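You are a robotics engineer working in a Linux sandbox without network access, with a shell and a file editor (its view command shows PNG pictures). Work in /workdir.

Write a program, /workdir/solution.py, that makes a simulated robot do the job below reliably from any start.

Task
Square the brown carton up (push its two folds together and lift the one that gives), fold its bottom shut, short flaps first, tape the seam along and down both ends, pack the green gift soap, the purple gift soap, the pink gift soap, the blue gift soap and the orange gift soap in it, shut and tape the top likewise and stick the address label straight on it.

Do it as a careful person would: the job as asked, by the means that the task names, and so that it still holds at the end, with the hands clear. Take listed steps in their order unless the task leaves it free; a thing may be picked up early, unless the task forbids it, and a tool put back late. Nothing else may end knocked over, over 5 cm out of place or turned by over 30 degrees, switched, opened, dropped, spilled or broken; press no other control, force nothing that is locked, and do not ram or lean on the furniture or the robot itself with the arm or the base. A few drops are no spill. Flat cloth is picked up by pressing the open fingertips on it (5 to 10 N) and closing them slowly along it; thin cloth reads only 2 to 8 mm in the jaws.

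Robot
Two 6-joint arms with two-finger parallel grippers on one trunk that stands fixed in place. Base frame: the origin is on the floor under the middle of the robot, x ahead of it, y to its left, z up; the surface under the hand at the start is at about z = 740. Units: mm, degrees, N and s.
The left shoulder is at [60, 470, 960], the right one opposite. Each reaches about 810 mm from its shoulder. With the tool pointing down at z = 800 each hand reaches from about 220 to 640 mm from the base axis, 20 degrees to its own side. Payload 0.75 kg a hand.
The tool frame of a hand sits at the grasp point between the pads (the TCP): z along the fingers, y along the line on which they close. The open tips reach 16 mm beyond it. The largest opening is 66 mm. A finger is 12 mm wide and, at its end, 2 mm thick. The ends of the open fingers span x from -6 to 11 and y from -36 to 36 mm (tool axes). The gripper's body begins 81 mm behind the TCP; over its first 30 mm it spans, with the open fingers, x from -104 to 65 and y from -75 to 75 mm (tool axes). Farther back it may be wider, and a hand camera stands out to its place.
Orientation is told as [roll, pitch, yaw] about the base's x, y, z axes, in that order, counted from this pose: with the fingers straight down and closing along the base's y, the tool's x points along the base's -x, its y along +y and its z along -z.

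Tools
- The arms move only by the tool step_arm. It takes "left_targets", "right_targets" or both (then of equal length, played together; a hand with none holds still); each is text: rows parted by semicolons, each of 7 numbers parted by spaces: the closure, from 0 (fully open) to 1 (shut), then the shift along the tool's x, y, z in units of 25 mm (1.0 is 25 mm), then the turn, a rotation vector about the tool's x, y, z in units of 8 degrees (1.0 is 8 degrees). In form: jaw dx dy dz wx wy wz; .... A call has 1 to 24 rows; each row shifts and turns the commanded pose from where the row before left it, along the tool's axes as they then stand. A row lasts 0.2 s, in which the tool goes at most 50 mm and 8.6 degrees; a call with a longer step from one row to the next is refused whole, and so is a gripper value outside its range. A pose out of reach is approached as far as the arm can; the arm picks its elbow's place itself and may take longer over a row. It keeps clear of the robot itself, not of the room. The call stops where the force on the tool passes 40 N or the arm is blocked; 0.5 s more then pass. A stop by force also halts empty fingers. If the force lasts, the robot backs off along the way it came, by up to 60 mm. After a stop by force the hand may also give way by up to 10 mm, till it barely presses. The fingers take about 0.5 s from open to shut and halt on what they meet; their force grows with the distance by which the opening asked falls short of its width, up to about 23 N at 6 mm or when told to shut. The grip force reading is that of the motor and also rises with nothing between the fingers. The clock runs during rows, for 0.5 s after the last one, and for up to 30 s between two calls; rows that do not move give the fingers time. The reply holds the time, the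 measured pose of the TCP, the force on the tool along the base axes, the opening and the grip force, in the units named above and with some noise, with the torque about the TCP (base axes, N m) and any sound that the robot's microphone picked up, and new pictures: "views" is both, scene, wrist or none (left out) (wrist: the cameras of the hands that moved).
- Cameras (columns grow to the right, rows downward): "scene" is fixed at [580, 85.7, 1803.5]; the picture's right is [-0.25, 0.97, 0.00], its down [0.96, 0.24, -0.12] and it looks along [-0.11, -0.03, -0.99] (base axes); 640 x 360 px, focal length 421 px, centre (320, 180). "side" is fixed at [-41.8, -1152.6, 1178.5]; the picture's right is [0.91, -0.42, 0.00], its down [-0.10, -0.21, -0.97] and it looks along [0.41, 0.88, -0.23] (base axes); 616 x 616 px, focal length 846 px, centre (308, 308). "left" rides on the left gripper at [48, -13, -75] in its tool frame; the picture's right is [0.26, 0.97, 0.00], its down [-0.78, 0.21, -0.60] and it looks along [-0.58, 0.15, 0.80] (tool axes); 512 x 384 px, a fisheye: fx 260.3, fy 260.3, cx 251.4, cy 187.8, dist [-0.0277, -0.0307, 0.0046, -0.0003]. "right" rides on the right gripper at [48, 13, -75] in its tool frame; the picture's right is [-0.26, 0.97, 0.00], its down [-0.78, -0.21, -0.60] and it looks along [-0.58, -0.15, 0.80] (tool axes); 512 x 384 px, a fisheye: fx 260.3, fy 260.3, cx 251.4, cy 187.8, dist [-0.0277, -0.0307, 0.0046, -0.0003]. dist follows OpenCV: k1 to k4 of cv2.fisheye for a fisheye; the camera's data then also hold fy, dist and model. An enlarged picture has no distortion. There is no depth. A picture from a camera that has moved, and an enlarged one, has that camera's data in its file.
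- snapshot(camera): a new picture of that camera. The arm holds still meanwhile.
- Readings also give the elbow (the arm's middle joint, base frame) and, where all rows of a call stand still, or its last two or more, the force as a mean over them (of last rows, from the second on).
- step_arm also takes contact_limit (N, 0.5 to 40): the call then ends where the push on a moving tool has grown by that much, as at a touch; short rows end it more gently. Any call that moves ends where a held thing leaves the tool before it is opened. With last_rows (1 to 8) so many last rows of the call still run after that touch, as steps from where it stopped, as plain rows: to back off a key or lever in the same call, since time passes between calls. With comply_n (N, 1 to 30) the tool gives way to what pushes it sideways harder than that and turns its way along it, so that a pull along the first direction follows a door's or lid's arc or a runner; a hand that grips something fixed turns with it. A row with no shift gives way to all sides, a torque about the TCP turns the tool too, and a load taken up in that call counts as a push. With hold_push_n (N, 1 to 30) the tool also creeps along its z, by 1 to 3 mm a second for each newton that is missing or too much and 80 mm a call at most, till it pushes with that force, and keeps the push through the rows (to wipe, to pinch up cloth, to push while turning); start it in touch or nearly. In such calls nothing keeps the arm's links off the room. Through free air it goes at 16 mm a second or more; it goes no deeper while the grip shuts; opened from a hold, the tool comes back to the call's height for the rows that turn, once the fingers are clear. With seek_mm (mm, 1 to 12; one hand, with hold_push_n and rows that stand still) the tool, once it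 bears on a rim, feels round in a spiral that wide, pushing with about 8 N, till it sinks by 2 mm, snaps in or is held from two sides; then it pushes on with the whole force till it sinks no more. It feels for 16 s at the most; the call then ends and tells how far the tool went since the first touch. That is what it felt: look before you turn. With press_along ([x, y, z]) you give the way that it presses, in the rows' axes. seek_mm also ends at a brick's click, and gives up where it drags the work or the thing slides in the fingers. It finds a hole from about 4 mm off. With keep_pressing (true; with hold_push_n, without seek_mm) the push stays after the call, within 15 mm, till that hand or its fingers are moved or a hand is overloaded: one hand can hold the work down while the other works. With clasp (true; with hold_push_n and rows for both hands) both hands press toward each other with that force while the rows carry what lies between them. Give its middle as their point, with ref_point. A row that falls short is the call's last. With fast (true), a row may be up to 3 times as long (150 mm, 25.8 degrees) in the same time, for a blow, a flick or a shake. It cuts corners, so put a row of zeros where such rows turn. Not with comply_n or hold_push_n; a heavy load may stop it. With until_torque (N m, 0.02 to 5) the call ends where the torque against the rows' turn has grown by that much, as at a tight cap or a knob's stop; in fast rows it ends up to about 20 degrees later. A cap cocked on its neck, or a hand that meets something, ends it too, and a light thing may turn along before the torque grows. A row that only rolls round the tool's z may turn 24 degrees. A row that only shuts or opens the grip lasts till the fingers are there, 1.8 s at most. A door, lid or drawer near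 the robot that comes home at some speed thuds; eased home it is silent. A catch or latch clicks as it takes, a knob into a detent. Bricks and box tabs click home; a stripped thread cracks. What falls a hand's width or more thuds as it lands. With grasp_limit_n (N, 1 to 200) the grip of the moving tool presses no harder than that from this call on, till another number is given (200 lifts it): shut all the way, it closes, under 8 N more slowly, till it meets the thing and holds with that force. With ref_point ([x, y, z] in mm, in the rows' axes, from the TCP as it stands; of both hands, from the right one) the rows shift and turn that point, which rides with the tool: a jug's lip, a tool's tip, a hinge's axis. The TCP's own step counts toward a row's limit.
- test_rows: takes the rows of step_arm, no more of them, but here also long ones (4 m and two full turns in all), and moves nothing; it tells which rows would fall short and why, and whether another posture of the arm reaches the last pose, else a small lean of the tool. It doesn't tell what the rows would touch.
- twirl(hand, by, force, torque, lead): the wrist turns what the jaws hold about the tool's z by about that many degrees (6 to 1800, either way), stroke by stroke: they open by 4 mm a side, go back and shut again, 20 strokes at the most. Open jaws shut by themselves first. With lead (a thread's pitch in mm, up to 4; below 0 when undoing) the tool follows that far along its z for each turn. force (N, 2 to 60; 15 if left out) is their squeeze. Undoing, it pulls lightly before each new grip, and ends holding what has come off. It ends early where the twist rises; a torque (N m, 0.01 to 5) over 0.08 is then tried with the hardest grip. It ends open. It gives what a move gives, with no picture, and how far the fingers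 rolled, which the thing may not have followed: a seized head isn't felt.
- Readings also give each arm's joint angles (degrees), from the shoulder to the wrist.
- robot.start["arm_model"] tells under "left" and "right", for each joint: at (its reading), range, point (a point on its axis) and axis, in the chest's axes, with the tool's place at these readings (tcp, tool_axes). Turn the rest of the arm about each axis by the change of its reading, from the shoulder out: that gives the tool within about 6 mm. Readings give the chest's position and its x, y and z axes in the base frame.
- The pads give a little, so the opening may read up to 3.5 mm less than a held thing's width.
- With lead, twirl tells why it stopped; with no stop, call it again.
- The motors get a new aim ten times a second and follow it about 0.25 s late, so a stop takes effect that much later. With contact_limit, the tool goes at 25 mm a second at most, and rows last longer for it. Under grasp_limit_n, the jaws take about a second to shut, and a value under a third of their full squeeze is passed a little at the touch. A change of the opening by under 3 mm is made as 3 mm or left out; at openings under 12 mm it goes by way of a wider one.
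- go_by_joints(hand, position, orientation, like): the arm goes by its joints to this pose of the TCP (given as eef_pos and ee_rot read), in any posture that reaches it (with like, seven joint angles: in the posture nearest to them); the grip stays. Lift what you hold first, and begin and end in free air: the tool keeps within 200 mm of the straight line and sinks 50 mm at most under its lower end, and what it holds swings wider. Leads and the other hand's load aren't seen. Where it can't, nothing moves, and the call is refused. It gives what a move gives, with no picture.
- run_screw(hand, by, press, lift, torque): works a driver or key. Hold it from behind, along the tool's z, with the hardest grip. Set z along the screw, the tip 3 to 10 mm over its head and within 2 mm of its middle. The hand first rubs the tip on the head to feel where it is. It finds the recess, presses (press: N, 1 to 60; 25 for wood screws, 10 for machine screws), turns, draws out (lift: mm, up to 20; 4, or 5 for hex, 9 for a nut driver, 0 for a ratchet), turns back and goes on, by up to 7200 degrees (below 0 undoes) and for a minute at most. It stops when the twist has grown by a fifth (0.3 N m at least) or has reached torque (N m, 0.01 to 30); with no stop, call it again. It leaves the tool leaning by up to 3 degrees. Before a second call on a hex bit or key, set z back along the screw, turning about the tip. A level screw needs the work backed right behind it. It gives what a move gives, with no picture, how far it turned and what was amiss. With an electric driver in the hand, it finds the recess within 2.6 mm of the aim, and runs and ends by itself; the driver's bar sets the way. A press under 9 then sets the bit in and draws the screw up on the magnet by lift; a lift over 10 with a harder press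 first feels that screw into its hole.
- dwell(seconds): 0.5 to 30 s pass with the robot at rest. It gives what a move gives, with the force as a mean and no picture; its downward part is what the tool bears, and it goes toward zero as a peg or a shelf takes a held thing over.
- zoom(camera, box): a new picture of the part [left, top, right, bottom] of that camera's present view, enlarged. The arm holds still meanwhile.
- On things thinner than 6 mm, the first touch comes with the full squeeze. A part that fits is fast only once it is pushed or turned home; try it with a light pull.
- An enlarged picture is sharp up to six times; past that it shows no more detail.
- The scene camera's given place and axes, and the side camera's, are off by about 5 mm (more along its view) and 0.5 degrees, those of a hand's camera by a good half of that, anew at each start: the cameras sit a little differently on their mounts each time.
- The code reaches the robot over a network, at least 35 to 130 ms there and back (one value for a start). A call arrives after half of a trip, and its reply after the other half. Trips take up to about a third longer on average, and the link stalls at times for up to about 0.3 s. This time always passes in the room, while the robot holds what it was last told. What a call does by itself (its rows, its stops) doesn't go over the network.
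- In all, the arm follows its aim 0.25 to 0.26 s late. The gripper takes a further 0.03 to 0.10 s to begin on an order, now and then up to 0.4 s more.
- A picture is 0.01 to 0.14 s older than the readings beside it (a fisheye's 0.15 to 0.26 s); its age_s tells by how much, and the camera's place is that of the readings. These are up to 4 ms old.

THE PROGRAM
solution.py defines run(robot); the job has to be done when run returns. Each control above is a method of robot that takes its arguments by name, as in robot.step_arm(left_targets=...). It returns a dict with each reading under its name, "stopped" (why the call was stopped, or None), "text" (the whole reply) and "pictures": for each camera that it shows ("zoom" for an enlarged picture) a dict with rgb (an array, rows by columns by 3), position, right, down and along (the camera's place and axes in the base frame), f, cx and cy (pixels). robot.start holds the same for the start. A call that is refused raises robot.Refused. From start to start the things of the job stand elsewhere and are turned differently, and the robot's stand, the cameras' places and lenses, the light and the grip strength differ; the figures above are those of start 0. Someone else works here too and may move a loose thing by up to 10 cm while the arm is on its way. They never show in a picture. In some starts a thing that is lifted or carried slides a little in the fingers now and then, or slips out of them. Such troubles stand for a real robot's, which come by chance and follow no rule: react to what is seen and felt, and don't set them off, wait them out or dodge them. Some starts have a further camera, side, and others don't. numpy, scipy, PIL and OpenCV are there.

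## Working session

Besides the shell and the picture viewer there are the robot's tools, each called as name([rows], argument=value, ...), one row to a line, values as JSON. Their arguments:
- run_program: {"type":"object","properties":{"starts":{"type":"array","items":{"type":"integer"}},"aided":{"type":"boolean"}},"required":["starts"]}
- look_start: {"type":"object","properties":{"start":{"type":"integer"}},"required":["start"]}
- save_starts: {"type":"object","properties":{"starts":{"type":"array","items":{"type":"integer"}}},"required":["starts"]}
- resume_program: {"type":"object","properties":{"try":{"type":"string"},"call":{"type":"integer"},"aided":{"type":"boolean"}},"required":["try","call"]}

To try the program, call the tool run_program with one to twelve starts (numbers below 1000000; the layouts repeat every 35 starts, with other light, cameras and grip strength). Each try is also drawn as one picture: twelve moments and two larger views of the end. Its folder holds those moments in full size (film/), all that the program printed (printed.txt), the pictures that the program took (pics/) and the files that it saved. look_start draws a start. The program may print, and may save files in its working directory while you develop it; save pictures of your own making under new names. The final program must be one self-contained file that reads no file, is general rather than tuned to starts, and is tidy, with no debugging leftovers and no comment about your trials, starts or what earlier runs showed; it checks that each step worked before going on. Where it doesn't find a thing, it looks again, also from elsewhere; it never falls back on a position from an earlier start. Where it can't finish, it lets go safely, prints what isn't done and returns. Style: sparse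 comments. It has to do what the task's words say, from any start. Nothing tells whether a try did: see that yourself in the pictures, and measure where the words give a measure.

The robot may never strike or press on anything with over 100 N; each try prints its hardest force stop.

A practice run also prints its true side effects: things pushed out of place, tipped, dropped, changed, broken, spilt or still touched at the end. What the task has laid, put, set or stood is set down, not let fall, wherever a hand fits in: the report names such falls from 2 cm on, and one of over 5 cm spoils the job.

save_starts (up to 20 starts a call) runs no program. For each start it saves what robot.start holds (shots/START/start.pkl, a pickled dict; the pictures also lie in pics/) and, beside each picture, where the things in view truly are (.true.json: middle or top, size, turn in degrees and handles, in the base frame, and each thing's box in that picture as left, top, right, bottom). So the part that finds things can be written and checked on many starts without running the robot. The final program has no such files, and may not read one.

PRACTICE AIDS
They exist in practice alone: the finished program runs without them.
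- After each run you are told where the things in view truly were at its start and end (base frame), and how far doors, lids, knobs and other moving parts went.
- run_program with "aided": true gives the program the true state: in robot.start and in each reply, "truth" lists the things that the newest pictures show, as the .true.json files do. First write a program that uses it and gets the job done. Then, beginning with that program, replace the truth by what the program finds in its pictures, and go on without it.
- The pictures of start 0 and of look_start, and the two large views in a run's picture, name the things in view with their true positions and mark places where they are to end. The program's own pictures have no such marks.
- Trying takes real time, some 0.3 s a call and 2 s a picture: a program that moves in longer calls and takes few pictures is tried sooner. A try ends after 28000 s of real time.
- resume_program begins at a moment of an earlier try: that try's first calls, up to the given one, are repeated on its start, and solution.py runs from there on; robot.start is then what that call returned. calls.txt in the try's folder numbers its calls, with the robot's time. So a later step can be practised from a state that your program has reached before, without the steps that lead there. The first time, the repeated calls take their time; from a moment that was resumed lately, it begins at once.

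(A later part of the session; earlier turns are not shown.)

```bash
cd /workdir && ls -la f/ dev/ | head -80 && wc -l f/*.py && cat mk3.sh
```

```text
dev/:
total 228
drwxr-xr-x  2 agent agent 4096 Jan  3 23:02 .
drwxr-xr-x 11 agent agent 4096 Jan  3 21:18 ..
-rwxr-xr-x  1 agent agent  200 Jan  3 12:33 all.sh
-rw-r--r--  1 agent agent 3064 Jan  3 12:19 bounds.pkl
-rw-r--r--  1 agent agent  569 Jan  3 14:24 ck.py
-rw-r--r--  1 agent agent 3158 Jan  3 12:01 design.py
-rw-r--r--  1 agent agent  315 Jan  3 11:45 dry1.py
-rw-r--r--  1 agent agent 4405 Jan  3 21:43 dry2.py
-rw-r--r--  1 agent agent 2162 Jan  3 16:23 dry_extra.py
-rw-r--r--  1 agent agent  559 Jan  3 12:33 ed.py
-rw-r--r--  1 agent agent 2182 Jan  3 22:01 fake.py
-rw-r--r--  1 agent agent  593 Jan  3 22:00 film.py
-rw-r--r--  1 agent agent 2326 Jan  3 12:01 fit1.py
-rw-r--r--  1 agent agent 1998 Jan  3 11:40 lay.py
-rw-r--r--  1 agent agent 1794 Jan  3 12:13 ld.py
-rw-r--r--  1 agent agent 6627 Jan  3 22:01 log.py
-rw-r--r--  1 agent agent  716 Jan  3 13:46 mv.py
-rw-r--r--  1 agent agent    8 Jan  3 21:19 one.py
-rw-r--r--  1 agent agent 1545 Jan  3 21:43 over.py
-rw-r--r--  1 agent agent 1569 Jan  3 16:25 probe.py
-rw-r--r--  1 agent agent  433 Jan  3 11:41 rectm.py
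-rw-r--r--  1 agent agent  719 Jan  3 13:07 show.py
-rw-r--r--  1 agent agent  378 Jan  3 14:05 t_D.py
-rw-r--r--  1 agent agent  534 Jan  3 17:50 t_deck.py
-rw-r--r--  1 agent agent 1156 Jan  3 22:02 t_dip.py
-rw-r--r--  1 agent agent  873 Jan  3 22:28 t_far.py
-rw-r--r--  1 agent agent 1576 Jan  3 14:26 t_gl.py
-rw-r--r--  1 agent agent 1368 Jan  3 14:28 t_gl2.py
-rw-r--r--  1 agent agent 1478 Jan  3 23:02 t_gun.py
-rw-r--r--  1 agent agent 1350 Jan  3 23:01 t_gun2.py
-rw-r--r--  1 agent agent  896 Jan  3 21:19 t_lab.py
-rw-r--r--  1 agent agent  686 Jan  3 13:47 t_look.py
-rw-r--r--  1 agent agent  622 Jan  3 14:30 t_sc.py
-rw-r--r--  1 agent agent  722 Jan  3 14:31 t_sc2.py
-rw-r--r--  1 agent agent  797 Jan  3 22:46 t_seat.py
-rw-r--r--  1 agent agent  748 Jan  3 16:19 t_tail.py
-rw-r--r--  1 agent agent  532 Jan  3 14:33 t_tp.py
-rw-r--r--  1 agent agent  663 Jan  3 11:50 tips.py
-rw-r--r--  1 agent agent  693 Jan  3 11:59 tips2.py
-rw-r--r--  1 agent agent  944 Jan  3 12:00 tips3.py
-rw-r--r--  1 agent agent 1376 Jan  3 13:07 tl.py
-rwxr-xr-x  1 agent agent  341 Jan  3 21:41 tl.sh
-rwxr-xr-x  1 agent agent  298 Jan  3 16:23 tr.sh
-rw-r--r--  1 agent agent  946 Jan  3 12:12 v1.py
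-rw-r--r--  1 agent agent  634 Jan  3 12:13 v2.py
-rw-r--r--  1 agent agent  805 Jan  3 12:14 v3.py
-rw-r--r--  1 agent agent 1150 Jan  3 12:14 v4.py
-rw-r--r--  1 agent agent  604 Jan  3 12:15 v5.py
-rw-r--r--  1 agent agent  608 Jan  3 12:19 v6.py
-rw-r--r--  1 agent agent  665 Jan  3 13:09 v7.py
-rw-r--r--  1 agent agent 1934 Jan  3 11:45 x1.py
-rw-r--r--  1 agent agent 1799 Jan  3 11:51 x2.py
-rw-r--r--  1 agent agent 1370 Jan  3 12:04 x3.py
-rw-r--r--  1 agent agent 2386 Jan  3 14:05 x4.py
-rw-r--r--  1 agent agent  446 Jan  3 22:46 x5.py

f/:
total 108
drwxr-xr-x  2 agent agent  4096 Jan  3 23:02 .
drwxr-xr-x 11 agent agent  4096 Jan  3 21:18 ..
-rw-r--r--  1 agent agent  3573 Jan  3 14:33 a_geo.py
-rw-r--r--  1 agent agent 19096 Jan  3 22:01 b_arm.py
-rw-r--r--  1 agent agent  7080 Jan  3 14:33 c_pic.py
-rw-r--r--  1 agent agent  8943 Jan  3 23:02 d_fit.py
-rw-r--r--  1 agent agent  5878 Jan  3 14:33 e_see.py
-rw-r--r--  1 agent agent  6816 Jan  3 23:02 f_gun.py
-rw-r--r--  1 agent agent 18676 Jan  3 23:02 g_job.py
-rw-r--r--  1 agent agent 14216 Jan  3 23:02 h_job.py
-rw-r--r--  1 agent agent   429 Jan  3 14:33 i_run.py
  141 f/a_geo.py
  400 f/b_arm.py
  150 f/c_pic.py
  156 f/d_fit.py
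  107 f/e_see.py
  140 f/f_gun.py
  374 f/g_job.py
  285 f/h_job.py
   14 f/i_run.py
 1767 total
#!/bin/bash
# mk3.sh 'args of drive'
cd /workdir; cat f/*.py dev/over.py dev/log.py $2 > solution.py; printf "\ndef run(robot): drive(robot,$1)\n" >> solution.py; python3 -m py_compile solution.py
```

```bash
cd /workdir && cat f/a_geo.py f/b_arm.py
```

```text
"""Square up a flat carton, shut and tape its bottom, pack five soaps, shut and tape its top, label it.

Units are mm, degrees, N and s. Places are those that the scene camera sees; each arm is tied to them
by showing that camera its fingertips.
"""
from contextlib import suppress
from itertools import product, zip_longest
from typing import NamedTuple

import cv2
import numpy as np
from scipy.optimize import least_squares, linear_sum_assignment
from scipy.spatial.transform import Rotation


class Trouble(Exception):
    """A step did not go as planned."""


# ---------------------------------------------------------------------------------------- geometry

def vec(*values):
    return np.array(values, float)


ZERO, UP = vec(0, 0, 0), vec(0, 0, 1)
TABLE = 740
FINGERS_DOWN = np.diag([-1.0, 1.0, -1.0])
norm = np.linalg.norm


def sin(angle):
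    return np.sin(np.radians(angle))


def cos(angle):
    return np.cos(np.radians(angle))


def tan(angle):
    return np.tan(np.radians(angle))


def atan(y, x):
    return np.degrees(np.arctan2(y, x))


def acos(value):
    return np.degrees(np.arccos(np.clip(value, -1, 1)))


def wrap(angle, period=360):
    return (angle + period / 2) % period - period / 2


def unit(vector):
    return vector / norm(vector)


def bearing(vector):
    return atan(vector[1], vector[0])


def heading(angle):
    return vec(cos(angle), sin(angle), 0)


def level(point, z):
    return vec(point[0], point[1], z)


def rot_y(angle):
    c, s = cos(angle), sin(angle)
    return np.array([[c, 0, s], [0, 1, 0], [-s, 0, c]])


def rot_z(angle):
    c, s = cos(angle), sin(angle)
    return np.array([[c, -s, 0], [s, c, 0], [0, 0, 1]])


def turn(axis, angle=1):
    return Rotation.from_rotvec(np.radians(axis * angle)).as_matrix()


def turn_between(first, second):
    return np.degrees(Rotation.from_matrix(first.T @ second).as_rotvec())


def aim(azimuth, dip, roll=0):
    """Tool axes with the fingers pointing toward `azimuth` and `dip` degrees below level."""
    return rot_z(azimuth) @ rot_y(90 + dip) @ rot_z(roll)


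def frame(fingers, closing):
    z = unit(fingers)
    y = unit(closing - z * (closing @ z))
    return np.column_stack([np.cross(y, z), y, z])


class Thing(NamedTuple):
    """Something that lies level, and the bearing of its length."""
    middle: np.ndarray
    angle: float

    def at(self, along, across, up=0):
        return self.middle + rot_z(self.angle) @ vec(along, across, up)

    def carrying(self, pose, goal):
        """Where a pose gets to that rides along as the thing is moved to `goal`."""
        twist = rot_z(wrap(goal.angle - self.angle, 180))
        return pose._replace(at=goal.middle + twist @ (pose.at - self.middle), rot=twist @ pose.rot)

    def ahead(self, points):
        return (points - self.middle) @ heading(self.angle)


class To(NamedTuple):
    """A waypoint of a hand's working point; what is None stays as it is."""
    at: np.ndarray = None
    rot: np.ndarray = None
    jaw: float = None
    push: np.ndarray = None

    def by(self, shift):
        return self._replace(at=self.at + shift)

    def pushing(self, force):
        return self._replace(push=force)

    def shut(self, jaw=1):
        return self._replace(jaw=jaw)

    def then(self, way):
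        return To(*(old if new is None else new for old, new in zip(self, way)))

    def toward(self, end, part):
        return To(self.at + (end.at - self.at) * part, self.rot @ turn(turn_between(self.rot, end.rot), part),
                  end.jaw, self.push + (end.push - self.push) * part)


# -------------------------------------------------------------------------------------------- arms

JOINT_RANGE = np.array([[-175, 175], [-104, 70], [2, 178], [-175, 175], [-105, 126], [-175, 175]], float)
STIFFNESS = vec(77, 477, 409, 18, 67, 19)           # N m / rad
SAG = vec(0, .11, .1, .6, .35, 0)                   # degrees / N m
STICTION = vec(.13, .29, .2, .18, .24, .13)         # degrees
STICTION_LOADED = vec(0, .055, .045, 0, 0, 0)       # degrees / N m
UPPER_ARM, FOREARM, HAND = vec(60, 0, 300), 300, 199.7
REACH = 558                                         # shoulder to wrist; farther out the joints bind
TIP = vec(0, 0, 16)
HAND_OUTLINE = np.array([(x, side * y, z) for side in (-1, 1) for x, y, z in (
    (0, 36, 16), (25, 75, -73), (-25, 75, -73), (25, 75, -98), (-25, 75, -98), (65, 25, -70),
    (-110, 25, -96), (-110, 25, -138), (0, 35, -125), (0, 35, -150), (45, 35, -200), (-45, 35, -200))], float)
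CLUTTER_TOP = 850
DECK_FRONT, DECK_TOP = 181, 842


class Row(NamedTuple):
    """Joint angles that are wanted, and those that must be ordered to get them from soft joints."""
    wanted: np.ndarray
    ordered: np.ndarray
    jaw: float
    push: np.ndarray
    slack: np.ndarray


def margin(q):
    return np.minimum(q - JOINT_RANGE[:, 0], JOINT_RANGE[:, 1] - q).min()


class Arm:
    def __init__(self, rig, name):
        self.rig, self.name = rig, name
        self.side = 1 if name == "right" else -1
        self.shoulder = vec(60, -470 * self.side, 960)
        self.zero = np.zeros(6)     # how far the joints truly stand from their readings
        self.bias = np.zeros(6)
        self.busy = False
        self.empty()
        self.read(rig.robot.start)
        self.rest(0)

    def empty(self):
        self.tip, self.load, self.held = TIP, 0, np.zeros((0, 3))

    def pose(self, q):
        tcp, rot, _ = self.forward(q)
        return To(tcp + rot @ self.tip, rot, self.row.jaw, self.row.push)

    @property
    def at(self):
        return self.pose(self.q).at

    @property
    def rot(self):
        return self.pose(self.q).rot

    @property
    def goal(self):
        return self.pose(self.row.wanted)

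    @property
    def lag(self):
        return self.goal.at - self.at

    def read(self, reply):
        rot = Rotation.from_euler("xyz", reply[self.name + "_ee_rot"], True).as_matrix() @ FINGERS_DOWN
        self.gap, self.force = reply[self.name + "_finger_gap"], reply[self.name + "_force"]
        self.q = np.delete(vec(*reply[self.name + "_joint angles"]), 2)
        for q in self.inverse(To(reply[self.name + "_eef_pos"] + rot @ self.tip, rot)):
            finer = wrap(q + self.zero)
            if abs(finer[4]) > 8 and np.abs(finer - self.q).max() < 5:
                self.q = finer

    def rest(self, jaw):
        self.row, self.synced = Row(self.q, self.q, jaw, ZERO, np.zeros(6)), False

    def forward(self, q):
        """The TCP, the tool's axes, and a point and an axis for each joint."""
        s, q = self.side, q + self.zero
        waist = rot_z(s * q[0])
        forearm = waist @ rot_y(q[1] + q[2])
        rolled = forearm @ rot_z(s * q[3])
        rot = rolled @ rot_y(q[4]) @ rot_z(s * q[5])
        shoulder = self.shoulder
        elbow = shoulder + waist @ rot_y(q[1]) @ UPPER_ARM
        wrist = elbow + FOREARM * forearm[:, 2]
        points = np.array([shoulder, shoulder, elbow, wrist, wrist, wrist])
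        axes = np.array([s * UP, waist[:, 1], waist[:, 1], s * forearm[:, 2], rolled[:, 1], s * rot[:, 2]])
        return wrist + HAND * rot[:, 2], rot, (points, axes)

    def wrist(self, pose):
        return pose.at - pose.rot @ (self.tip + HAND * UP) - self.shoulder

    def eased(self, pose):
        """The pose, with the hand leant back about its working point as far as the arm's reach asks."""
        wrist, point = self.wrist(pose), pose.at - self.shoulder
        if norm(wrist) <= REACH:
            return pose
        hand, distance = norm(point - wrist), norm(point)
        lean = (acos(unit(point - wrist) @ unit(point))
                - acos((hand ** 2 + distance ** 2 - REACH ** 2) / (2 * hand * distance)))
        return pose._replace(rot=turn(unit(np.cross(wrist, point)), -min(lean, 35)) @ pose.rot)

    def inverse(self, pose):
        """The joint angles for a pose, with the wrist bent either way."""
        wrist, upper, crank = self.wrist(pose), norm(UPPER_ARM), atan(UPPER_ARM[0], UPPER_ARM[2])
        span = norm(wrist)
        if span > upper + FOREARM - 1:
            return []
        waist = bearing(wrist)
        lean = acos(wrist[2] / span) - acos((upper ** 2 + span ** 2 - FOREARM ** 2) / (2 * upper * span))
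        bend = acos((span ** 2 - upper ** 2 - FOREARM ** 2) / (2 * upper * FOREARM))
        w = (rot_z(waist) @ rot_y(lean + bend)).T @ pose.rot
        return [wrap(vec(self.side * waist, lean - crank, bend + crank, self.side * atan(s * w[1, 2], s * w[0, 2]),
                         s * acos(w[2, 2]), self.side * atan(s * w[2, 1], -s * w[2, 0])) - self.zero) for s in (1, -1)]

    def track(self, poses, q):
        """Joint angles along poses, going on from q without regard to the joints' ranges."""
        path = []
        for pose in poses:
            steps = [wrap(other - q) for other in self.inverse(self.eased(pose))]
            if not steps:
                raise Trouble(f"the {self.name} hand cannot reach {pose.at.round()}")
            q = q + min(steps, key=lambda step: np.abs(step).max())
            path.append(q)

    def postures(self, poses):
        """For each way to bend the wrist: its least margin along poses, and its angles at the first."""
        poses = [pose.pushing(ZERO) for pose in poses]
        fine = poses[:1] + [a.toward(b, t) for a, b in zip(poses, poses[1:]) for t in (.25, .5, .75, 1)]
        if any(not self.inverse(self.eased(pose)) for pose in fine):
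            return []
        paths = [self.track(fine, q) for q in self.inverse(self.eased(poses[0]))]
        return [(min(min(margin(q), 2 * abs(q[4])) for q in path), path[0]) for path in paths]

    def jacobian(self, q):
        tcp, rot, (points, axes) = self.forward(q)
        return np.cross(axes, tcp + rot @ self.tip - points).T / 1000

    def gravity(self, q):
        tcp, rot, (points, axes) = self.forward(q)
        shoulder, elbow, wrist = points[1:4]
        masses = ((1, .8, shoulder + .8 * (elbow - shoulder)), (2, 1.1, (elbow + wrist) / 2),
                  (5, 1.1, wrist + 90 * rot[:, 2]), (5, self.load, tcp + 60 * rot[:, 2]))
        return sum(9.81e-3 * kg * np.cross(centre - points, axes)[:, 2] * (np.arange(6) <= last)
                   for last, kg, centre in masses)

    def rows(self, steps):
        """Turn (angles, jaw, push) steps into rows that make up for sag, friction and the push."""
        last, rows = self.row, []
        for q, jaw, push in steps:
            if margin(q) < 0 or np.abs(q - last.wanted).max() > 60:
                raise Trouble(f"the {self.name} wrist cannot turn that way")
            slack, weight = np.clip(last.slack + (q - last.wanted) / .04, -1, 1), self.gravity(q)
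            ordered = (q + self.bias - SAG * weight + (STICTION + STICTION_LOADED * np.abs(weight)) * slack
                       + np.degrees(self.jacobian(q).T @ push / STIFFNESS))
            count = self.count(last.ordered, ordered, 48, 8.4)
            rows += [Row(q, part, jaw, push, slack) for part in np.linspace(last.ordered, ordered, count + 1)[1:]]
            last = rows[-1]
        return rows

    def count(self, first, last, shift, angle):
        """How many rows a move by the joints needs to keep each within a shift and a turn."""
        parts = 1 + int(np.abs(last - first).max() / 10)
        poses = [self.forward(q - self.zero) for q in np.linspace(first, last, parts + 1)]
        return 1 + int(parts * max(max(norm(b[0] - a[0]) / shift, norm(turn_between(a[1], b[1])) / angle)
                                   for a, b in zip(poses, poses[1:])))

    def spell(self, rows):
        poses = [self.forward(row.ordered - self.zero) for row in [self.row] + rows]
        return ";".join(" ".join(f"{value:.5f}" for value in (
            row.jaw, *a[1].T @ (b[0] - a[0]) / 25, *turn_between(a[1], b[1]) / 8))
            for row, a, b in zip(rows, poses, poses[1:]))

    def sweep(self, postures, speed=220):
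        steps, last = [], self.row.wanted
        for q in postures:
            count = max(self.count(last, q, speed * .2, 7.8), int(np.abs(q - last).max() / 14) + 1)
            steps += [(part, self.row.jaw, ZERO) for part in np.linspace(last, q, count + 1)[1:]]
            last = q
        return steps

    def jump(self, wanted, ordered):
        tcp, rot, _ = self.forward(ordered - self.zero)
        self.rig.call("go_by_joints", hand=self.name, position=tcp.tolist(),
                      orientation=Rotation.from_matrix(rot @ FINGERS_DOWN).as_euler("xyz", True).tolist(),
                      like=np.insert(ordered, 2, 0).tolist())
        self.row, self.synced = self.row._replace(wanted=wanted, ordered=ordered), True

    def sync(self):
        """After a stop the robot's aim is only roughly known, and rows count from it."""
        if not self.synced:
            self.jump(self.row.wanted, self.row.ordered)

    def outline(self, q):
        tcp, rot, _ = self.forward(q)
        return tcp + np.vstack([HAND_OUTLINE, self.held]) @ rot.T

    def clears_deck(self, pose):
        """The robot keeps the hand off its own deck, and goes by its readings in that."""
        points = self.outline(self.posture(pose) - self.zero)
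        return not any((points[:, 0] < DECK_FRONT) & (points[:, 2] < DECK_TOP))

    def is_free(self, q):
        points = self.outline(q)
        other = self.rig.left if self is self.rig.right else self.rig.right
        elbow, wrist = other.forward(other.q)[2][0][2:4]
        links = np.vstack([np.linspace(elbow, wrist, 5), other.outline(other.q)])
        return (points[:, 2] > self.rig.floor(points)).all() and norm(points[:, None] - links, axis=2).min() > 55

    def route(self, goal):
        """Postures that lead to `goal`, raised at the shoulder just enough to pass over everything."""
        for lifts in sorted(product(range(0, 73, 8), repeat=2), key=lambda pair: sum(pair) + max(pair) / 2):
            vias = [np.maximum(q - vec(0, lift, 0, 0, 0, 0), np.minimum(q, JOINT_RANGE[:, 0] + 25))
                    for q, lift in zip((self.row.wanted, goal), lifts)]
            if all(map(self.is_free, vias)) and all(map(self.is_free, np.linspace(*vias, 30))):
                return vias + [goal]
        raise Trouble(f"the {self.name} arm has no free way")

    def glide(self, postures):
        """Go through postures by the joints. Rows cannot pass a straight wrist, so that is jumped over."""
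        self.bias, pending, last = np.zeros(6), [], self.row.wanted
        self.sync()
        for q in postures:
            if last[4] * q[4] < 0:
                before, after = (last + (q - last) * np.clip((abs(last[4]) + d) / abs(q - last)[4], 0, 1)
                                 for d in (-14, 14))
                self.rig.play({self: self.sweep(pending + [before])})
                self.jump(after, after)
                pending = []
            pending.append(q)
            last = q
        self.rig.play({self: self.sweep(pending)})

    def posture(self, *poses):
        """The joint angles for the first pose that serve the later ones best."""
        choices = [(least, q) for least, q in self.postures(poses) if least > 0]
        if not choices:
            raise Trouble(f"the {self.name} hand cannot reach {poses[0].at.round()} and on")
        return max(choices, key=lambda c: min(c[0], 25) - np.abs(c[1] - self.q).max() / 50 + 4 * (c[1][4] > 0))[1]

    def travel(self, *poses):
        if poses[0].jaw is not None:
            self.row = self.row._replace(jaw=poses[0].jaw)
        self.glide(self.route(self.posture(*poses)))

    def approach(self, start, *later, back=UP * 70):
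        self.travel(start.by(back), start, *later)
        self.go(start)

    def move(self, *way, **options):
        self.rig.move({self: way}, **options)

    def shift(self, *shifts, **options):
        start = self.goal.at
        self.move(*(To(start + total, push=ZERO) for total in np.cumsum(shifts, axis=0)), **options)

    def go(self, *way, **options):
        self.move(*way, **options)
        self.rig.trim(self)

    def grip(self, jaw, rows=3, **options):
        self.rig.play({self: [(self.row.wanted, jaw, self.row.push)] * rows}, **options)

    def lower(self, goal):
        """Go down in short moves, so that what is in the way is noticed before it is pressed hard."""
        start = self.goal
        for part in np.linspace(0, 1, int(norm(goal.at - start.at) / 8) + 2)[1:]:
            self.move(start.toward(start.then(goal), part), speed=25)
            if self.lag[2] < -4.5:
                raise Trouble(f"something is in the {self.name} hand's way")

    def feel(self, reach, step=1.5):
        """Creep down until more than the joints' friction holds the hand back; give the height at which it rests."""
        start, forces = self.goal.at, []
        for depth in np.arange(step, reach + 2 * step, step):
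            self.move(To(start - UP * depth), speed=20)
            if len(forces) > 2 and self.force[2] > 1.2 * np.median(forces) + 4:
                return self.at[2]
            forces.append(self.force[2])
        raise Trouble(f"the {self.name} hand felt nothing")

    def press(self, pose, force):
        """Bear on what lies at about the height of a pose."""
        self.move(pose.pushing(-force / 2 * UP), speed=30)
        for _ in range(2):
            self.move(To(level(pose.at, self.at[2]), push=-force * UP))

    def let_go(self):
        """Set down what is still held, except the sticky label, and draw back."""
        with suppress(Trouble):
            if self.load and self.gap > 1:
                self.feel(self.at[2] - TABLE, 4)
        self.tip, self.load, self.busy = TIP, 0, False
        with suppress(Trouble):
            if self.gap > 1 and not len(self.held):
                self.grip(max(.75 - self.gap / 66, 0), grasp_limit_n=200)
            if self.at[2] < 1000:
                self.shift(-40 * self.rot[:, 2], UP * 80)


class Rig:
    """Both arms, and the room that they have to keep clear of."""

    def __init__(self, robot):
        self.robot, self.sounds = robot, []
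        self.left, self.right = self.arms = Arm(self, "left"), Arm(self, "right")
        self.card, self.carton = Thing(vec(540, 0, TABLE), 0), None

    def floor(self, points):
        """How high a travelling hand must stay over these places."""
        floor = np.clip(TABLE + 1.6 * (self.card.ahead(points) + 40), CLUTTER_TOP, 1040)
        if self.carton is not None:
            floor = np.maximum(floor, self.carton.roof(points))
        return floor

    def call(self, tool, **options):
        try:
            reply = getattr(self.robot, tool)(**options)
        except self.robot.Refused as refusal:
            raise Trouble(f"{tool} was refused: {refusal}") from None
        for line in reply["text"].splitlines():
            if line.startswith("heard:"):
                self.sounds += line[6:].replace(",", " ").split()
        for arm in self.arms if "left_eef_pos" in reply else ():
            arm.read(reply)
            if reply["stopped"]:
                arm.rest(arm.row.jaw)
            if arm.name + " hand out of reach" in reply["text"]:
                arm.synced = False
        if reply["stopped"]:
            raise Trouble(reply["stopped"])
        return reply

    def play(self, paths, **options):
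        paths = {arm: arm.rows(steps) for arm, steps in paths.items()}
        count = max(map(len, paths.values()))
        for first in range(0, count, 24):
            targets = {}
            for arm, rows in paths.items():
                rows = (rows + rows[-1:] * count)[first:min(first + 24, count)]
                targets[arm.name + "_targets"], arm.row = arm.spell(rows), rows[-1]
            self.call("step_arm", views="none", **targets, **options)

    def move(self, ways, speed=100, spin=38, **options):
        """Take the hands through their waypoints on straight lines, in step with each other."""
        now, poses = {arm: arm.goal for arm in ways}, {arm: [] for arm in ways}
        for stage in zip_longest(*ways.values(), fillvalue=To()):
            legs = {arm: (now[arm], now[arm].then(way)) for arm, way in zip(ways, stage)}
            count = int(np.ceil(max(max(5 * norm(b.at - a.at) / speed, 5 * norm(turn_between(a.rot, b.rot)) / spin,
                                        norm(b.push - a.push) / 3, 1) for a, b in legs.values())))
            for arm, (start, end) in legs.items():
                poses[arm] += [start.toward(end, (i + 1) / count) for i in range(count)]
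                now[arm] = end
        self.play({arm: [(q, pose.jaw, pose.push) for q, pose in zip(arm.track(path, arm.row.wanted), path)]
                   for arm, path in poses.items()}, **options)

    def trim(self, *arms):
        """Work off what is left of the hands' lag in free air."""
        for _ in range(2):
            arms = [arm for arm in arms if norm(arm.lag) > 1]
            for arm in arms:
                error, slack = arm.row.wanted - arm.q, arm.row.slack
                off = np.abs(error) > .05
                arm.bias = np.clip(arm.bias + .7 * error * off * (np.abs(slack) > .99), -.35, .35)
                arm.row = arm.row._replace(slack=np.where(off, np.sign(error), slack))
            if arms:
                self.move({arm: [To()] * 2 for arm in arms})

    def follow(self, ways, tolerance=5, tries=3, most=12):
        """Like move, against a resistance: the push grows with the lag, up to `most` each way."""
        for stage in zip(*ways.values()):
            for _ in range(tries):
                steps = {}
                for arm, way in zip(ways, stage):
                    jacobian = arm.jacobian(arm.q)
                    give, axes = np.linalg.eigh(1000 * (jacobian / STIFFNESS) @ jacobian.T)
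                    push = axes.T @ arm.row.push + .7 * np.minimum(1 / give, 1.2) * (axes.T @ arm.lag)
                    steps[arm] = [way.pushing(axes @ np.clip(push, -most, most))]
                self.move(steps, speed=60)
                if all(norm(arm.lag) < tolerance for arm in ways):
                    break

    def wait(self, seconds):
        self.call("dwell", seconds=seconds)

    def tuck(self, *arms):
        """Fold arms away, out of the scene camera's sight and each other's way."""
        routes = {}
        for arm in arms or [arm for arm in self.arms if not arm.busy]:
            goal = np.r_[-50, -45, 122, arm.row.wanted[3:]]
            if np.abs(goal - arm.row.wanted).max() > 1:
                arm.sync()
                arm.bias, routes[arm] = np.zeros(6), arm.sweep(arm.route(goal), speed=235)
        if routes:
            self.play(routes)
```

```bash
cd /workdir && cat f/c_pic.py f/d_fit.py f/e_see.py
```

```text
# ---------------------------------------------------------------------------------------- pictures

class Picture:
    def __init__(self, data, error=np.zeros(6)):
        self.rgb = np.asarray(data["rgb"])
        self.place = vec(*data["position"]) + error[:3]
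        self.axes = np.array([data[name] for name in ("right", "down", "along")], float) @ turn(error[3:]).T
        self.focal, self.centre = data["f"], vec(data["cx"], data["cy"])

    def pixel(self, points):
        local = (points - self.place) @ self.axes.T
        return self.centre + self.focal * local[..., :2] / np.maximum(local[..., 2:], 1)

    def scale(self, point):
        """Pixels to the millimetre."""
        return self.focal / ((point - self.place) @ self.axes[2])

    def point(self, pixels, z):
        rays = (pixels - self.centre) / self.focal @ self.axes[:2] + self.axes[2]
        return self.place + rays * (z - self.place[2]) / rays[..., 2:]

    def colours(self, points):
        return cv2.remap(self.rgb, np.float32(self.pixel(points)), None, cv2.INTER_LINEAR,
                         borderMode=cv2.BORDER_REPLICATE).astype(np.float32)


def grid(centre, angle, half_length, half_width, step):
    """Level points round `centre`: rows follow each other along `angle`, columns to the left of it."""
    along, across = (np.arange(-half, half + step / 2, step)[:, None] for half in (half_length, half_width))
    return centre + (along * heading(angle))[:, None] + across * heading(angle + 90)


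def polygon(corners, shape):
    mask = np.zeros(shape, np.uint8)
    cv2.fillConvexPoly(mask, cv2.convexHull(np.round(corners * 16).astype(np.int32)), 255, cv2.LINE_AA, 4)
    return mask.astype(np.float32) / 255


class Eye:
    """The scene camera. It is tied to the arms by the fingertips that it has seen."""

    SPREAD = np.r_[[6] * 3, [.5] * 3, [1.3, .4, .4, 3, 1.7, 3] * 2]
    SHOWN = ((67, 51, 69, -72, 81, 73), (76, 47, 87, -99, 52, 85), (61, 42, 98, 26, -32, 27),
             (41, 58, 64, -102, -71, 18), (29, 35, 101, -81, -53, 47))

    def __init__(self, rig):
        self.rig, self.error = rig, np.zeros(6)
        self.whole = rig.robot.start["pictures"]["scene"]
        self.sights = []

    def overview(self):
        return Picture(self.rig.call("snapshot", camera="scene")["pictures"]["scene"], self.error)

    def zoom(self, point, span):
        whole = Picture(self.whole, self.error)
        size = vec(*whole.rgb.shape[1::-1])
        half = size / 2 * min(span * whole.scale(point) / size[1], 1)
        middle = np.clip(whole.pixel(point), half, size - half)
        box = [int(value) for value in (*middle - half, *middle + half)]
        return self.rig.call("zoom", camera="scene", box=box)["pictures"]["zoom"]

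    def close_up(self, point, span):
        return Picture(self.zoom(point, span), self.error)

    def glance(self, arm):
        """A picture of what lies before a hand's fingers."""
        data = self.rig.call("zoom", camera=arm.name, box=[76, 30, 436, 300])["pictures"]["zoom"]
        (tcp, rot, _), (read_tcp, read_rot, _) = arm.forward(arm.q), arm.forward(arm.q - arm.zero)
        place, twist = vec(*data["position"]), rot @ read_rot.T
        return Picture(data, np.r_[tcp + twist @ (place - read_tcp) - place, turn_between(np.eye(3), twist)])

    def from_hand(self, point):
        arm = min(self.rig.arms, key=lambda arm: norm(point - arm.shoulder) + 1000 * arm.busy)
        rot = aim(bearing(point - arm.shoulder), 86)
        arm.empty()
        arm.travel(To(point + rot @ vec(130, 0, -160), rot, 0))
        arm.grip(0, rows=1)
        picture = self.glance(arm)
        self.rig.tuck(arm)
        return picture

    def find(self, name, finder, point, span):
        """What `finder` makes of a picture of a place; failing that, of a wider one, then of one from a hand."""
        for view in (lambda: self.close_up(point, span), lambda: self.close_up(point, 1.5 * span),
                     lambda: self.from_hand(point)):
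            found = finder(view())
            if found:
                return found
        raise Trouble(f"{name} was not found")

    def survey(self):
        for arm in self.rig.arms:
            seen = sum(self.show(arm, q) for q in self.SHOWN)
            self.rig.tuck(arm)
            if seen < 3:
                raise Trouble(f"the scene camera did not see the {arm.name} fingers")

    def show(self, arm, q):
        arm.row = arm.row._replace(jaw=0)
        arm.glide(arm.route(vec(*q)))
        arm.grip(0, rows=1)
        data = self.zoom(arm.at, 190)
        pixels = find_fingertips(Picture(data, self.error), *arm.forward(arm.q)[:2])
        if pixels is not None:
            self.sights.append((arm, arm.q, data, pixels))
            self.refit()
        return pixels is not None

    def refit(self):
        def misfit(errors):
            self.error, self.rig.left.zero, self.rig.right.zero = np.split(errors * self.SPREAD, 3)
            misses = []
            for arm, q, data, pixels in self.sights:
                tcp, rot, _ = arm.forward(q)
                picture = Picture(data, self.error)
                first, second = (picture.pixel(tcp + OPEN_TIPS @ rot.T) - pixels) / picture.scale(tcp)
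                misses += [*(first + second) / 2, *(first - second)]
            return np.r_[errors, 2.5 * np.arcsinh(np.array(misses) / 2.5)]

        misfit(least_squares(misfit, np.zeros(18)).x)


OPEN_TIPS = np.array([(2.7, -34, 13.3), (2.7, 34, 13.3)])


def find_fingertips(picture, tcp, rot):
    """The pixels of the open fingers' two tips, dark against wood or card."""
    scale = picture.scale(tcp)
    half, span, play = (int(mm * scale) for mm in (30, 45, 4))
    warmth = picture.rgb @ np.float32([1, 0, -.8])
    places, matches = picture.pixel(tcp + OPEN_TIPS @ rot.T), []
    for side, tip, place in zip((-1, 1), OPEN_TIPS, places):
        def finger(length, grow):
            sections = ((grow, 5, -1, 1), (-length, 5 + .35 * length, .07 * length - 1, .48 * length + 1))
            corners = [(a * (x + grow), side * y, z) for z, x, inside, outside in sections
                       for a in (-1, 1) for y in (inside - grow, outside + grow)]
            return polygon(picture.pixel(tcp + (tip + corners) @ rot.T) - place + half, (2 * half + 1,) * 2)

        inner, outer = finger(16, 0), finger(16, 3) * (1 - finger(40, 0))
        patch = cv2.getRectSubPix(warmth, (2 * (half + span) + 1,) * 2, tuple(place))
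        low, high = np.percentile(patch, [3, 80])
        behind = np.clip((patch - low) / (high - low) * 4 - 1.5, 0, 1).astype(np.float32)
        matches.append(cv2.matchTemplate(behind, outer / outer.sum() - inner / inner.sum(), cv2.TM_CCORR))
    both = sum(cv2.dilate(match, np.ones((2 * play + 1,) * 2)) for match in matches)
    near = polygon(cv2.minMaxLoc(both)[3] + (play + 1) * vec((-1, -1), (-1, 1), (1, -1), (1, 1)), both.shape)
    peaks = [cv2.minMaxLoc(match * near) for match in matches]
    if min(peak[1] for peak in peaks) > .55:
        return places + np.array([peak[3] for peak in peaks]) - span


# --------------------------------------------------------------------------- shapes seen in pictures

class Edges:
    """How strongly, and which way, edges run in a picture; shapes made of quadrangles are fitted to it."""

    def __init__(self, picture, near):
        self.picture, self.scale = picture, picture.scale(near)
        tones = np.log(cv2.GaussianBlur(picture.rgb.astype(np.float32), (0, 0), max(.7 * self.scale, .7)) + 12)
        tones += 1.5 * (tones - tones.mean(axis=2, keepdims=True))
        down, right = np.gradient(tones, axis=(0, 1))
        strength = (right ** 2 + down ** 2).sum(axis=2)
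        field = np.dstack([(down ** 2 - right ** 2).sum(axis=2), -2 * (right * down).sum(axis=2)])
        self.field = field / (strength + 8 * np.median(strength))[..., None]

    def visible(self, quads):
        """Sample places on the edges that nothing hides: the corners between which they lie, and where."""
        corners = quads.reshape(-1, 3)
        ends = np.roll(np.arange(len(corners)).reshape(-1, 4), -1, axis=1).ravel()
        counts = (norm(corners[ends] - corners, axis=1) / 8).astype(int) + 1
        first = np.repeat(np.arange(len(corners)), counts)
        part = np.concatenate([(np.arange(count) + .5) / count for count in counts])[:, None]
        points = corners[first] + (corners[ends[first]] - corners[first]) * part
        rays = self.picture.place - points
        rays /= norm(rays, axis=1, keepdims=True)
        seen = ~np.tril(norm(points[:, None] - points, axis=2) < 3.5, -1).any(axis=1)
        for origin, one, _, other in quads:
            sides = np.broadcast_to(np.column_stack([one - origin, other - origin]), (len(points), 3, 2))
            hit = np.linalg.solve(np.dstack([sides, 1e-6 - rays]), (points - origin)[..., None])[..., 0]
            seen &= (np.abs(hit[:, :2] - .5).max(axis=1) > .495) | (hit[:, 2] < 2.5)
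        return first[seen], ends[first][seen], part[seen]

    def scores(self, quads, samples, field):
        first, second, part = samples
        pixels = self.picture.pixel(quads.reshape(len(quads), -1, 3)).astype(np.float32)
        x, y = (pixels[:, second] - pixels[:, first]).transpose(2, 0, 1)
        found = cv2.remap(field, pixels[:, first] + np.dstack([x, y]) * part.astype(np.float32), None, cv2.INTER_LINEAR)
        return ((x * x - y * y) * found[..., 0] + 2 * x * y * found[..., 1]) / (x * x + y * y + 4)

    def fit(self, shape, guess, span, lever):
        """The state within `span` of `guess` in which `shape` fits best, and how well (up to 1).

        `lever` tells how many millimetres the edges move for each unit of the state.
        """
        random = np.random.default_rng(0)
        count = int(np.clip(np.prod(np.maximum(span * lever / 2.5, 1)[:4]), 300, 40000))
        states, best = guess + span * random.uniform(-1, 1, (count, len(guess))), guess
        for blur in (5, 4, 3, 3, 2, 2, 1.5, 1.5, 1, 1, 1, 1):
            samples = self.visible(shape(best[None])[0])
            field = cv2.GaussianBlur(self.field, (0, 0), blur * self.scale)
            scores = np.concatenate([self.scores(shape(some), samples, field).mean(axis=1)
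                                     for some in np.array_split(states, len(states) // 300)])
            order = np.argsort(-scores * (1 - .1 * (((states - guess) / (span + 1e-6)) ** 2).mean(axis=1)))
            elite, best = states[order[:10 + int(10 * blur)]], states[order[:4]].mean(axis=0)
            best = best if blur < 2 else elite[0]
            steps = random.normal(size=(500, len(guess))) * random.uniform(0, blur, (500, 1)) / lever
            states = np.vstack([elite, np.clip(np.resize(elite, steps.shape) + steps, guess - span, guess + span)])
        return best, scores[order[0]]


def placed(points, states):
    """Points of a shape in the base frame, for states that begin with x, y and a turn."""
    x, y, angle = states[:, :3, None, None].transpose(1, 0, 2, 3)
    along, across, z = np.moveaxis(points, -1, 0)
    return np.stack([x + along * cos(angle) - across * sin(angle), y + along * sin(angle) + across * cos(angle),
                     z + 0 * x], axis=-1)


def prism(outline, bottom, top):
    return [[(*a, bottom), (*b, bottom), (*b, top), (*a, top)] for a, b in zip(outline, np.roll(outline, -1, axis=0))]


def block(length, width, bottom, top):
    """The shape of a block's top and sides; with no height, of a sheet."""
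    ring = np.array([(-1, -1), (1, -1), (1, 1), (-1, 1)]) * vec(length, width) / 2
    quads = [[(*corner, top) for corner in ring]] + (prism(ring, bottom, top) if top > bottom else [])
    return lambda states: placed(np.array(quads), states)


def drooping_label(z):
    """The shape of the label when one end is held at this height."""
    corners = np.array([[(-57, -38, z), (53, -38, z - 26), (53, 38, z - 30), (-57, 38, z - 3)]])
    return lambda states: placed(corners, states)


LYING, ON_FLAPS, ON_END, STANDING = "lying", "on its flaps", "on its end", "standing"
LONG, SHORT, DEEP, FLAP, TAPE = 111.5, 76.5, 48, 75, 48


class Carton:
    """Where the carton is and how it is folded. On the table, `u` runs along it and `n` across it.

    Its state is x, y, the bearing of n, the angle between its walls, and how far the upper flaps at
    +u, -u, +n and -n are folded in. A lying carton is placed by the middle of its lowest wall.
    """

    LEVER = vec(1, 1, 2, 1.8, 1, 1, 1, 1)

    def __init__(self, stance, place, angle, corner=90, flaps=(0, 0, 0, 0)):
        self.stance, self.angle, self.corner, self.flaps = stance, angle, corner, vec(*flaps)
        self.state = vec(place[0], place[1], angle, corner, *flaps)
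        self.taped = all(self.flaps == 90)
        self.n, self.u = heading(angle), heading(angle + 90)
        self.height = {LYING: 0, ON_FLAPS: 2 * DEEP + FLAP - 2, ON_END: 2 * LONG, STANDING: 2 * DEEP - 1}[stance]
        self.top = level(place, TABLE + self.height)
        self.corners = self.panels(self.state[None]).reshape(-1, 3)
        self.middle = self.corners.reshape(4, 12, 3)[:, :4].mean(axis=(0, 1))

    def at(self, along, across, up):
        return self.top + self.u * along + self.n * across + UP * up

    def moved(self, place, angle):
        return Carton(self.stance, place, angle, self.corner, self.flaps)

    def folded(self, *flaps):
        return Carton(self.stance, self.top, self.angle, self.corner, flaps)

    def panels(self, states):
        count, quads = len(states), []
        lower = np.full(count, 0 if self.stance in (LYING, ON_FLAPS) else 90)
        for upper, (out, depth, half, hinge) in zip(states[:, 4:].T, (
                (vec(1, 0, 0), LONG, SHORT, DEEP - 5), (vec(-1, 0, 0), LONG, SHORT, DEEP - 5),
                (vec(0, 1, 0), SHORT, LONG, DEEP - 1), (vec(0, -1, 0), SHORT, LONG, DEEP - 1))):
            side, foot = np.cross(UP, out), np.tile(out * (depth - 1), (count, 1))
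            quads.append([foot + side * a * (half - 1) + UP * b * hinge for a, b in ((-1, -1), (1, -1), (1, 1), (-1, 1))])
            for way, angle in ((UP, upper[:, None]), (-UP, lower[:, None])):
                bare = FLAP - TAPE / 2 * (self.taped and half == LONG and way is UP)
                root, flap = foot + way * hinge, bare * (way * cos(angle) - out * sin(angle))
                quads.append([root + side * a * (half - 4) + b * flap for a, b in ((-1, 0), (1, 0), (1, 1), (-1, 1))])
        u, n, h = np.array(quads).transpose(3, 2, 0, 1)
        corner = states[:, 3, None, None]
        if self.stance == LYING:
            n = n + SHORT - 1
            points = h, u - n * cos(corner), TABLE + 3 + n * sin(corner) + np.minimum(n, 4) * cos(corner)
        elif self.stance == ON_END:
            points = n, -h, TABLE + LONG + u
        else:
            points = n * sin(corner), u - n * cos(corner), self.top[2] - DEEP + 1 + h
        return placed(np.stack(points, axis=-1), states)

    def tumbled(self, place, rot, gap):
        """A function that takes a pose along as the carton is turned by `rot` and held `gap` above `place`."""
        middle = level(place, TABLE + gap - ((self.corners - self.middle) @ rot.T)[:, 2].min())
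        return lambda pose: pose._replace(at=middle + rot @ (pose.at - self.middle), rot=rot @ pose.rot)

    def roof(self, points):
        """How high a travelling hand must stay over these places."""
        local, corners = ((p - self.top) @ np.array([self.u, self.n]).T for p in (points, self.corners))
        outside = np.maximum(corners.min(axis=0) - local, local - corners.max(axis=0)).max(axis=1)
        return np.where(outside < 35, self.corners[:, 2].max() + 22, 0)

    def fitted(self, edges, shift, swing, corner=0, flaps=0):
        span = np.r_[shift, shift, swing, corner, np.ones(4) * flaps * (not self.taped)]
        state, score = edges.fit(self.panels, self.state, span, self.LEVER)
        return Carton(self.stance, state, state[2], state[3], state[4:].round()), score


# ------------------------------------------------------------------------------ things on the table

LABEL_TOP, HANDLE_HEIGHT, HUB_TOP, SOAP_TOP = 824, 778, 807, 779
WRAPPERS = {"green": 85, "purple": 295, "pink": 345, "blue": 220, "orange": 22}


def mean_over(image, step, angle, along, across):
    """At each cell of a grid, the image's mean over a turned rectangle that is given from that cell."""
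    half = int(norm([np.abs(along).max(), np.abs(across).max()]) / step) + 1
    corners = np.array([rot_z(angle) @ vec(a, b, 0) for a in along for b in across])[:, 1::-1]
    kernel = polygon(corners / step + half, (2 * half + 1,) * 2)
    return cv2.filter2D(image, -1, kernel / kernel.sum())


def lighter_than_around(image, step, angle, parts, length, width):
    around = [mean_over(image, step, angle, along, across) for s in (-1, 1) for along, across in (
        (s * vec(length / 2 + 3, length / 2 + 10), vec(-.4, .4) * width),
        (vec(-.45, .45) * length, s * vec(width / 2 + 3, width / 2 + 10)))]
    inside = [mean_over(image, step, angle, vec(*part), vec(-.4, .4) * width) for part in parts]
    return np.min(inside, axis=0) - np.mean(around, axis=0) - np.std(around, axis=0)


SOAP = block(77, 49, SOAP_TOP - 28, SOAP_TOP - 1)
HANDLE = block(129, 21, HANDLE_HEIGHT - 15, HANDLE_HEIGHT + 15)


def refined(picture, thing, shape, shift=8, swing=10):
    guess = vec(*thing.middle[:2], thing.angle)
    state, score = Edges(picture, thing.middle).fit(shape, guess, vec(shift, shift, swing), vec(1, 1, .7))
    return Thing(level(state, thing.middle[2]), state[2]) if score > .25 else None


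def find_label(picture, near, span, angle=0):
    """The white label, with its length within 20 degrees of `angle`."""
    points, angles = grid(near, 0, span, span, 3), angle + np.arange(-20, 21, 5)
    white = np.log(picture.colours(points)[..., 2] + 30)
    contrast = np.array([lighter_than_around(white, 3, a, ((-50, 0), (0, 50)), 114, 76) for a in angles])
    which, *cell = np.unravel_index(contrast.argmax(), contrast.shape)
    if contrast.max() > .15:
        return refined(picture, Thing(points[tuple(cell)], angles[which]), block(114, 76, near[2], near[2]))


def find_gun(picture, near):
    """The lying tape gun: the middle of its red handle, and the way from there along it to the roller."""
    points = grid(level(near, HANDLE_HEIGHT), 0, 280, 200, 2)
    red, green, blue = picture.colours(points).transpose(2, 0, 1)
    mask = ((green < .6 * red) & (green - blue < .22 * (red - blue)) & (red > 35)).astype(np.uint8)
    mask = cv2.morphologyEx(cv2.morphologyEx(mask, cv2.MORPH_CLOSE, np.ones((2, 2))), cv2.MORPH_OPEN, np.ones((3, 3)))
    handles, hubs = [], []
    for contour in cv2.findContours(mask, cv2.RETR_EXTERNAL, cv2.CHAIN_APPROX_SIMPLE)[0]:
        (column, row), sides, _ = cv2.minAreaRect(contour)
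        middle, (width, length) = points[0, 0] + 2 * vec(row, column, 0), 2 * np.sort(sides)
        if 105 < length < 165 and 14 < width < 52:
            handles.append(middle)
        elif 58 < width and length < 88:
            hubs.append(picture.point(picture.pixel(middle), HUB_TOP))
    for handle, hub in product(handles, hubs):
        if 108 < norm((hub - handle)[:2]) < 145:
            gun = Thing(handle, bearing(hub - handle) - atan(29, 122))
            return refined(picture, gun, HANDLE, 6, 2)


def find_soaps(picture, near, span):
    """Soaps, by their two bare ends, which are lighter than what lies round them."""
    points, angles = grid(level(near, SOAP_TOP), 0, span, span, 3), np.arange(0, 180, 7.5)
    light = np.log(picture.colours(points)[..., 1] + 20)
    contrast = np.array([lighter_than_around(light, 3, a, ((-36, -26), (26, 36)), 78, 50) for a in angles])
    soaps = []
    while contrast.max() > .25:
        which, *cell = np.unravel_index(contrast.argmax(), contrast.shape)
        soap = Thing(points[tuple(cell)], angles[which])
        contrast[:, norm(points - soap.middle, axis=2) < 50] = 0
        soaps.append(refined(picture, soap, SOAP))
    return [soap for soap in soaps if soap]


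def likeness(picture, soap):
    """How much of each wrapper's hue the soap's band shows; glare makes all of them small."""
    rgb = picture.colours(grid(soap.middle, soap.angle, 19, 20, 2))
    hue, saturation, _ = cv2.cvtColor(rgb, cv2.COLOR_RGB2HSV).reshape(-1, 3).T
    return np.array([np.mean(saturation * np.exp(-(wrap(hue - other) / 30) ** 2)) for other in WRAPPERS.values()])


def taped_part(picture, carton):
    """How much of the seam is covered by the tape, which is more orange than the card beside it."""
    red, _, blue = cv2.blur(picture.colours(grid(carton.top, carton.angle + 90, 100, 60, 2)), (3, 3)).transpose(2, 0, 1)
    orange = np.log((red + 10) / (blue + 10))
    return np.mean(orange[:, 22:39].max(axis=1) > np.median(orange[:, np.r_[:13, -13:0]], axis=1) + .25)


def find_bounds(picture, carton):
    """How far ahead the table begins, and the foot of the card that stands behind the carton."""
    middle = level(vec(470, carton.at(-75, 0, 0)[1]), TABLE)
    points = grid(middle, 0, 300, 420, 2)
    red, _, blue = cv2.blur(picture.colours(points), (7, 3)).transpose(2, 0, 1)
    x, on_carton = points[:, 0, 0], norm(points - carton.top, axis=2) < 80
    warm = red - blue > .72 * np.median((red - blue)[on_carton])
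    grey = 1 - blue / (red + 1) < .72 * np.median((1 - blue / (red + 1))[on_carton])
    grey &= (x > carton.top[0] + 60)[:, None]
    grey[-1] = True
    foot, beside = x[grey.argmax(axis=0)][130:-130], points[0, 130:-130, 1] - middle[1]
    lines = np.array(list(product(x, np.arange(-15, 16))))
    near = np.maximum(4 - np.abs(lines[:, :1] - tan(lines[:, 1:]) * beside - foot), 0)
    ahead, angle = lines[(near * (foot < x[-1])).sum(axis=1).argmax()]
    return np.median(x[warm.argmax(axis=0)]), Thing(vec(ahead, middle[1], TABLE), angle)
```

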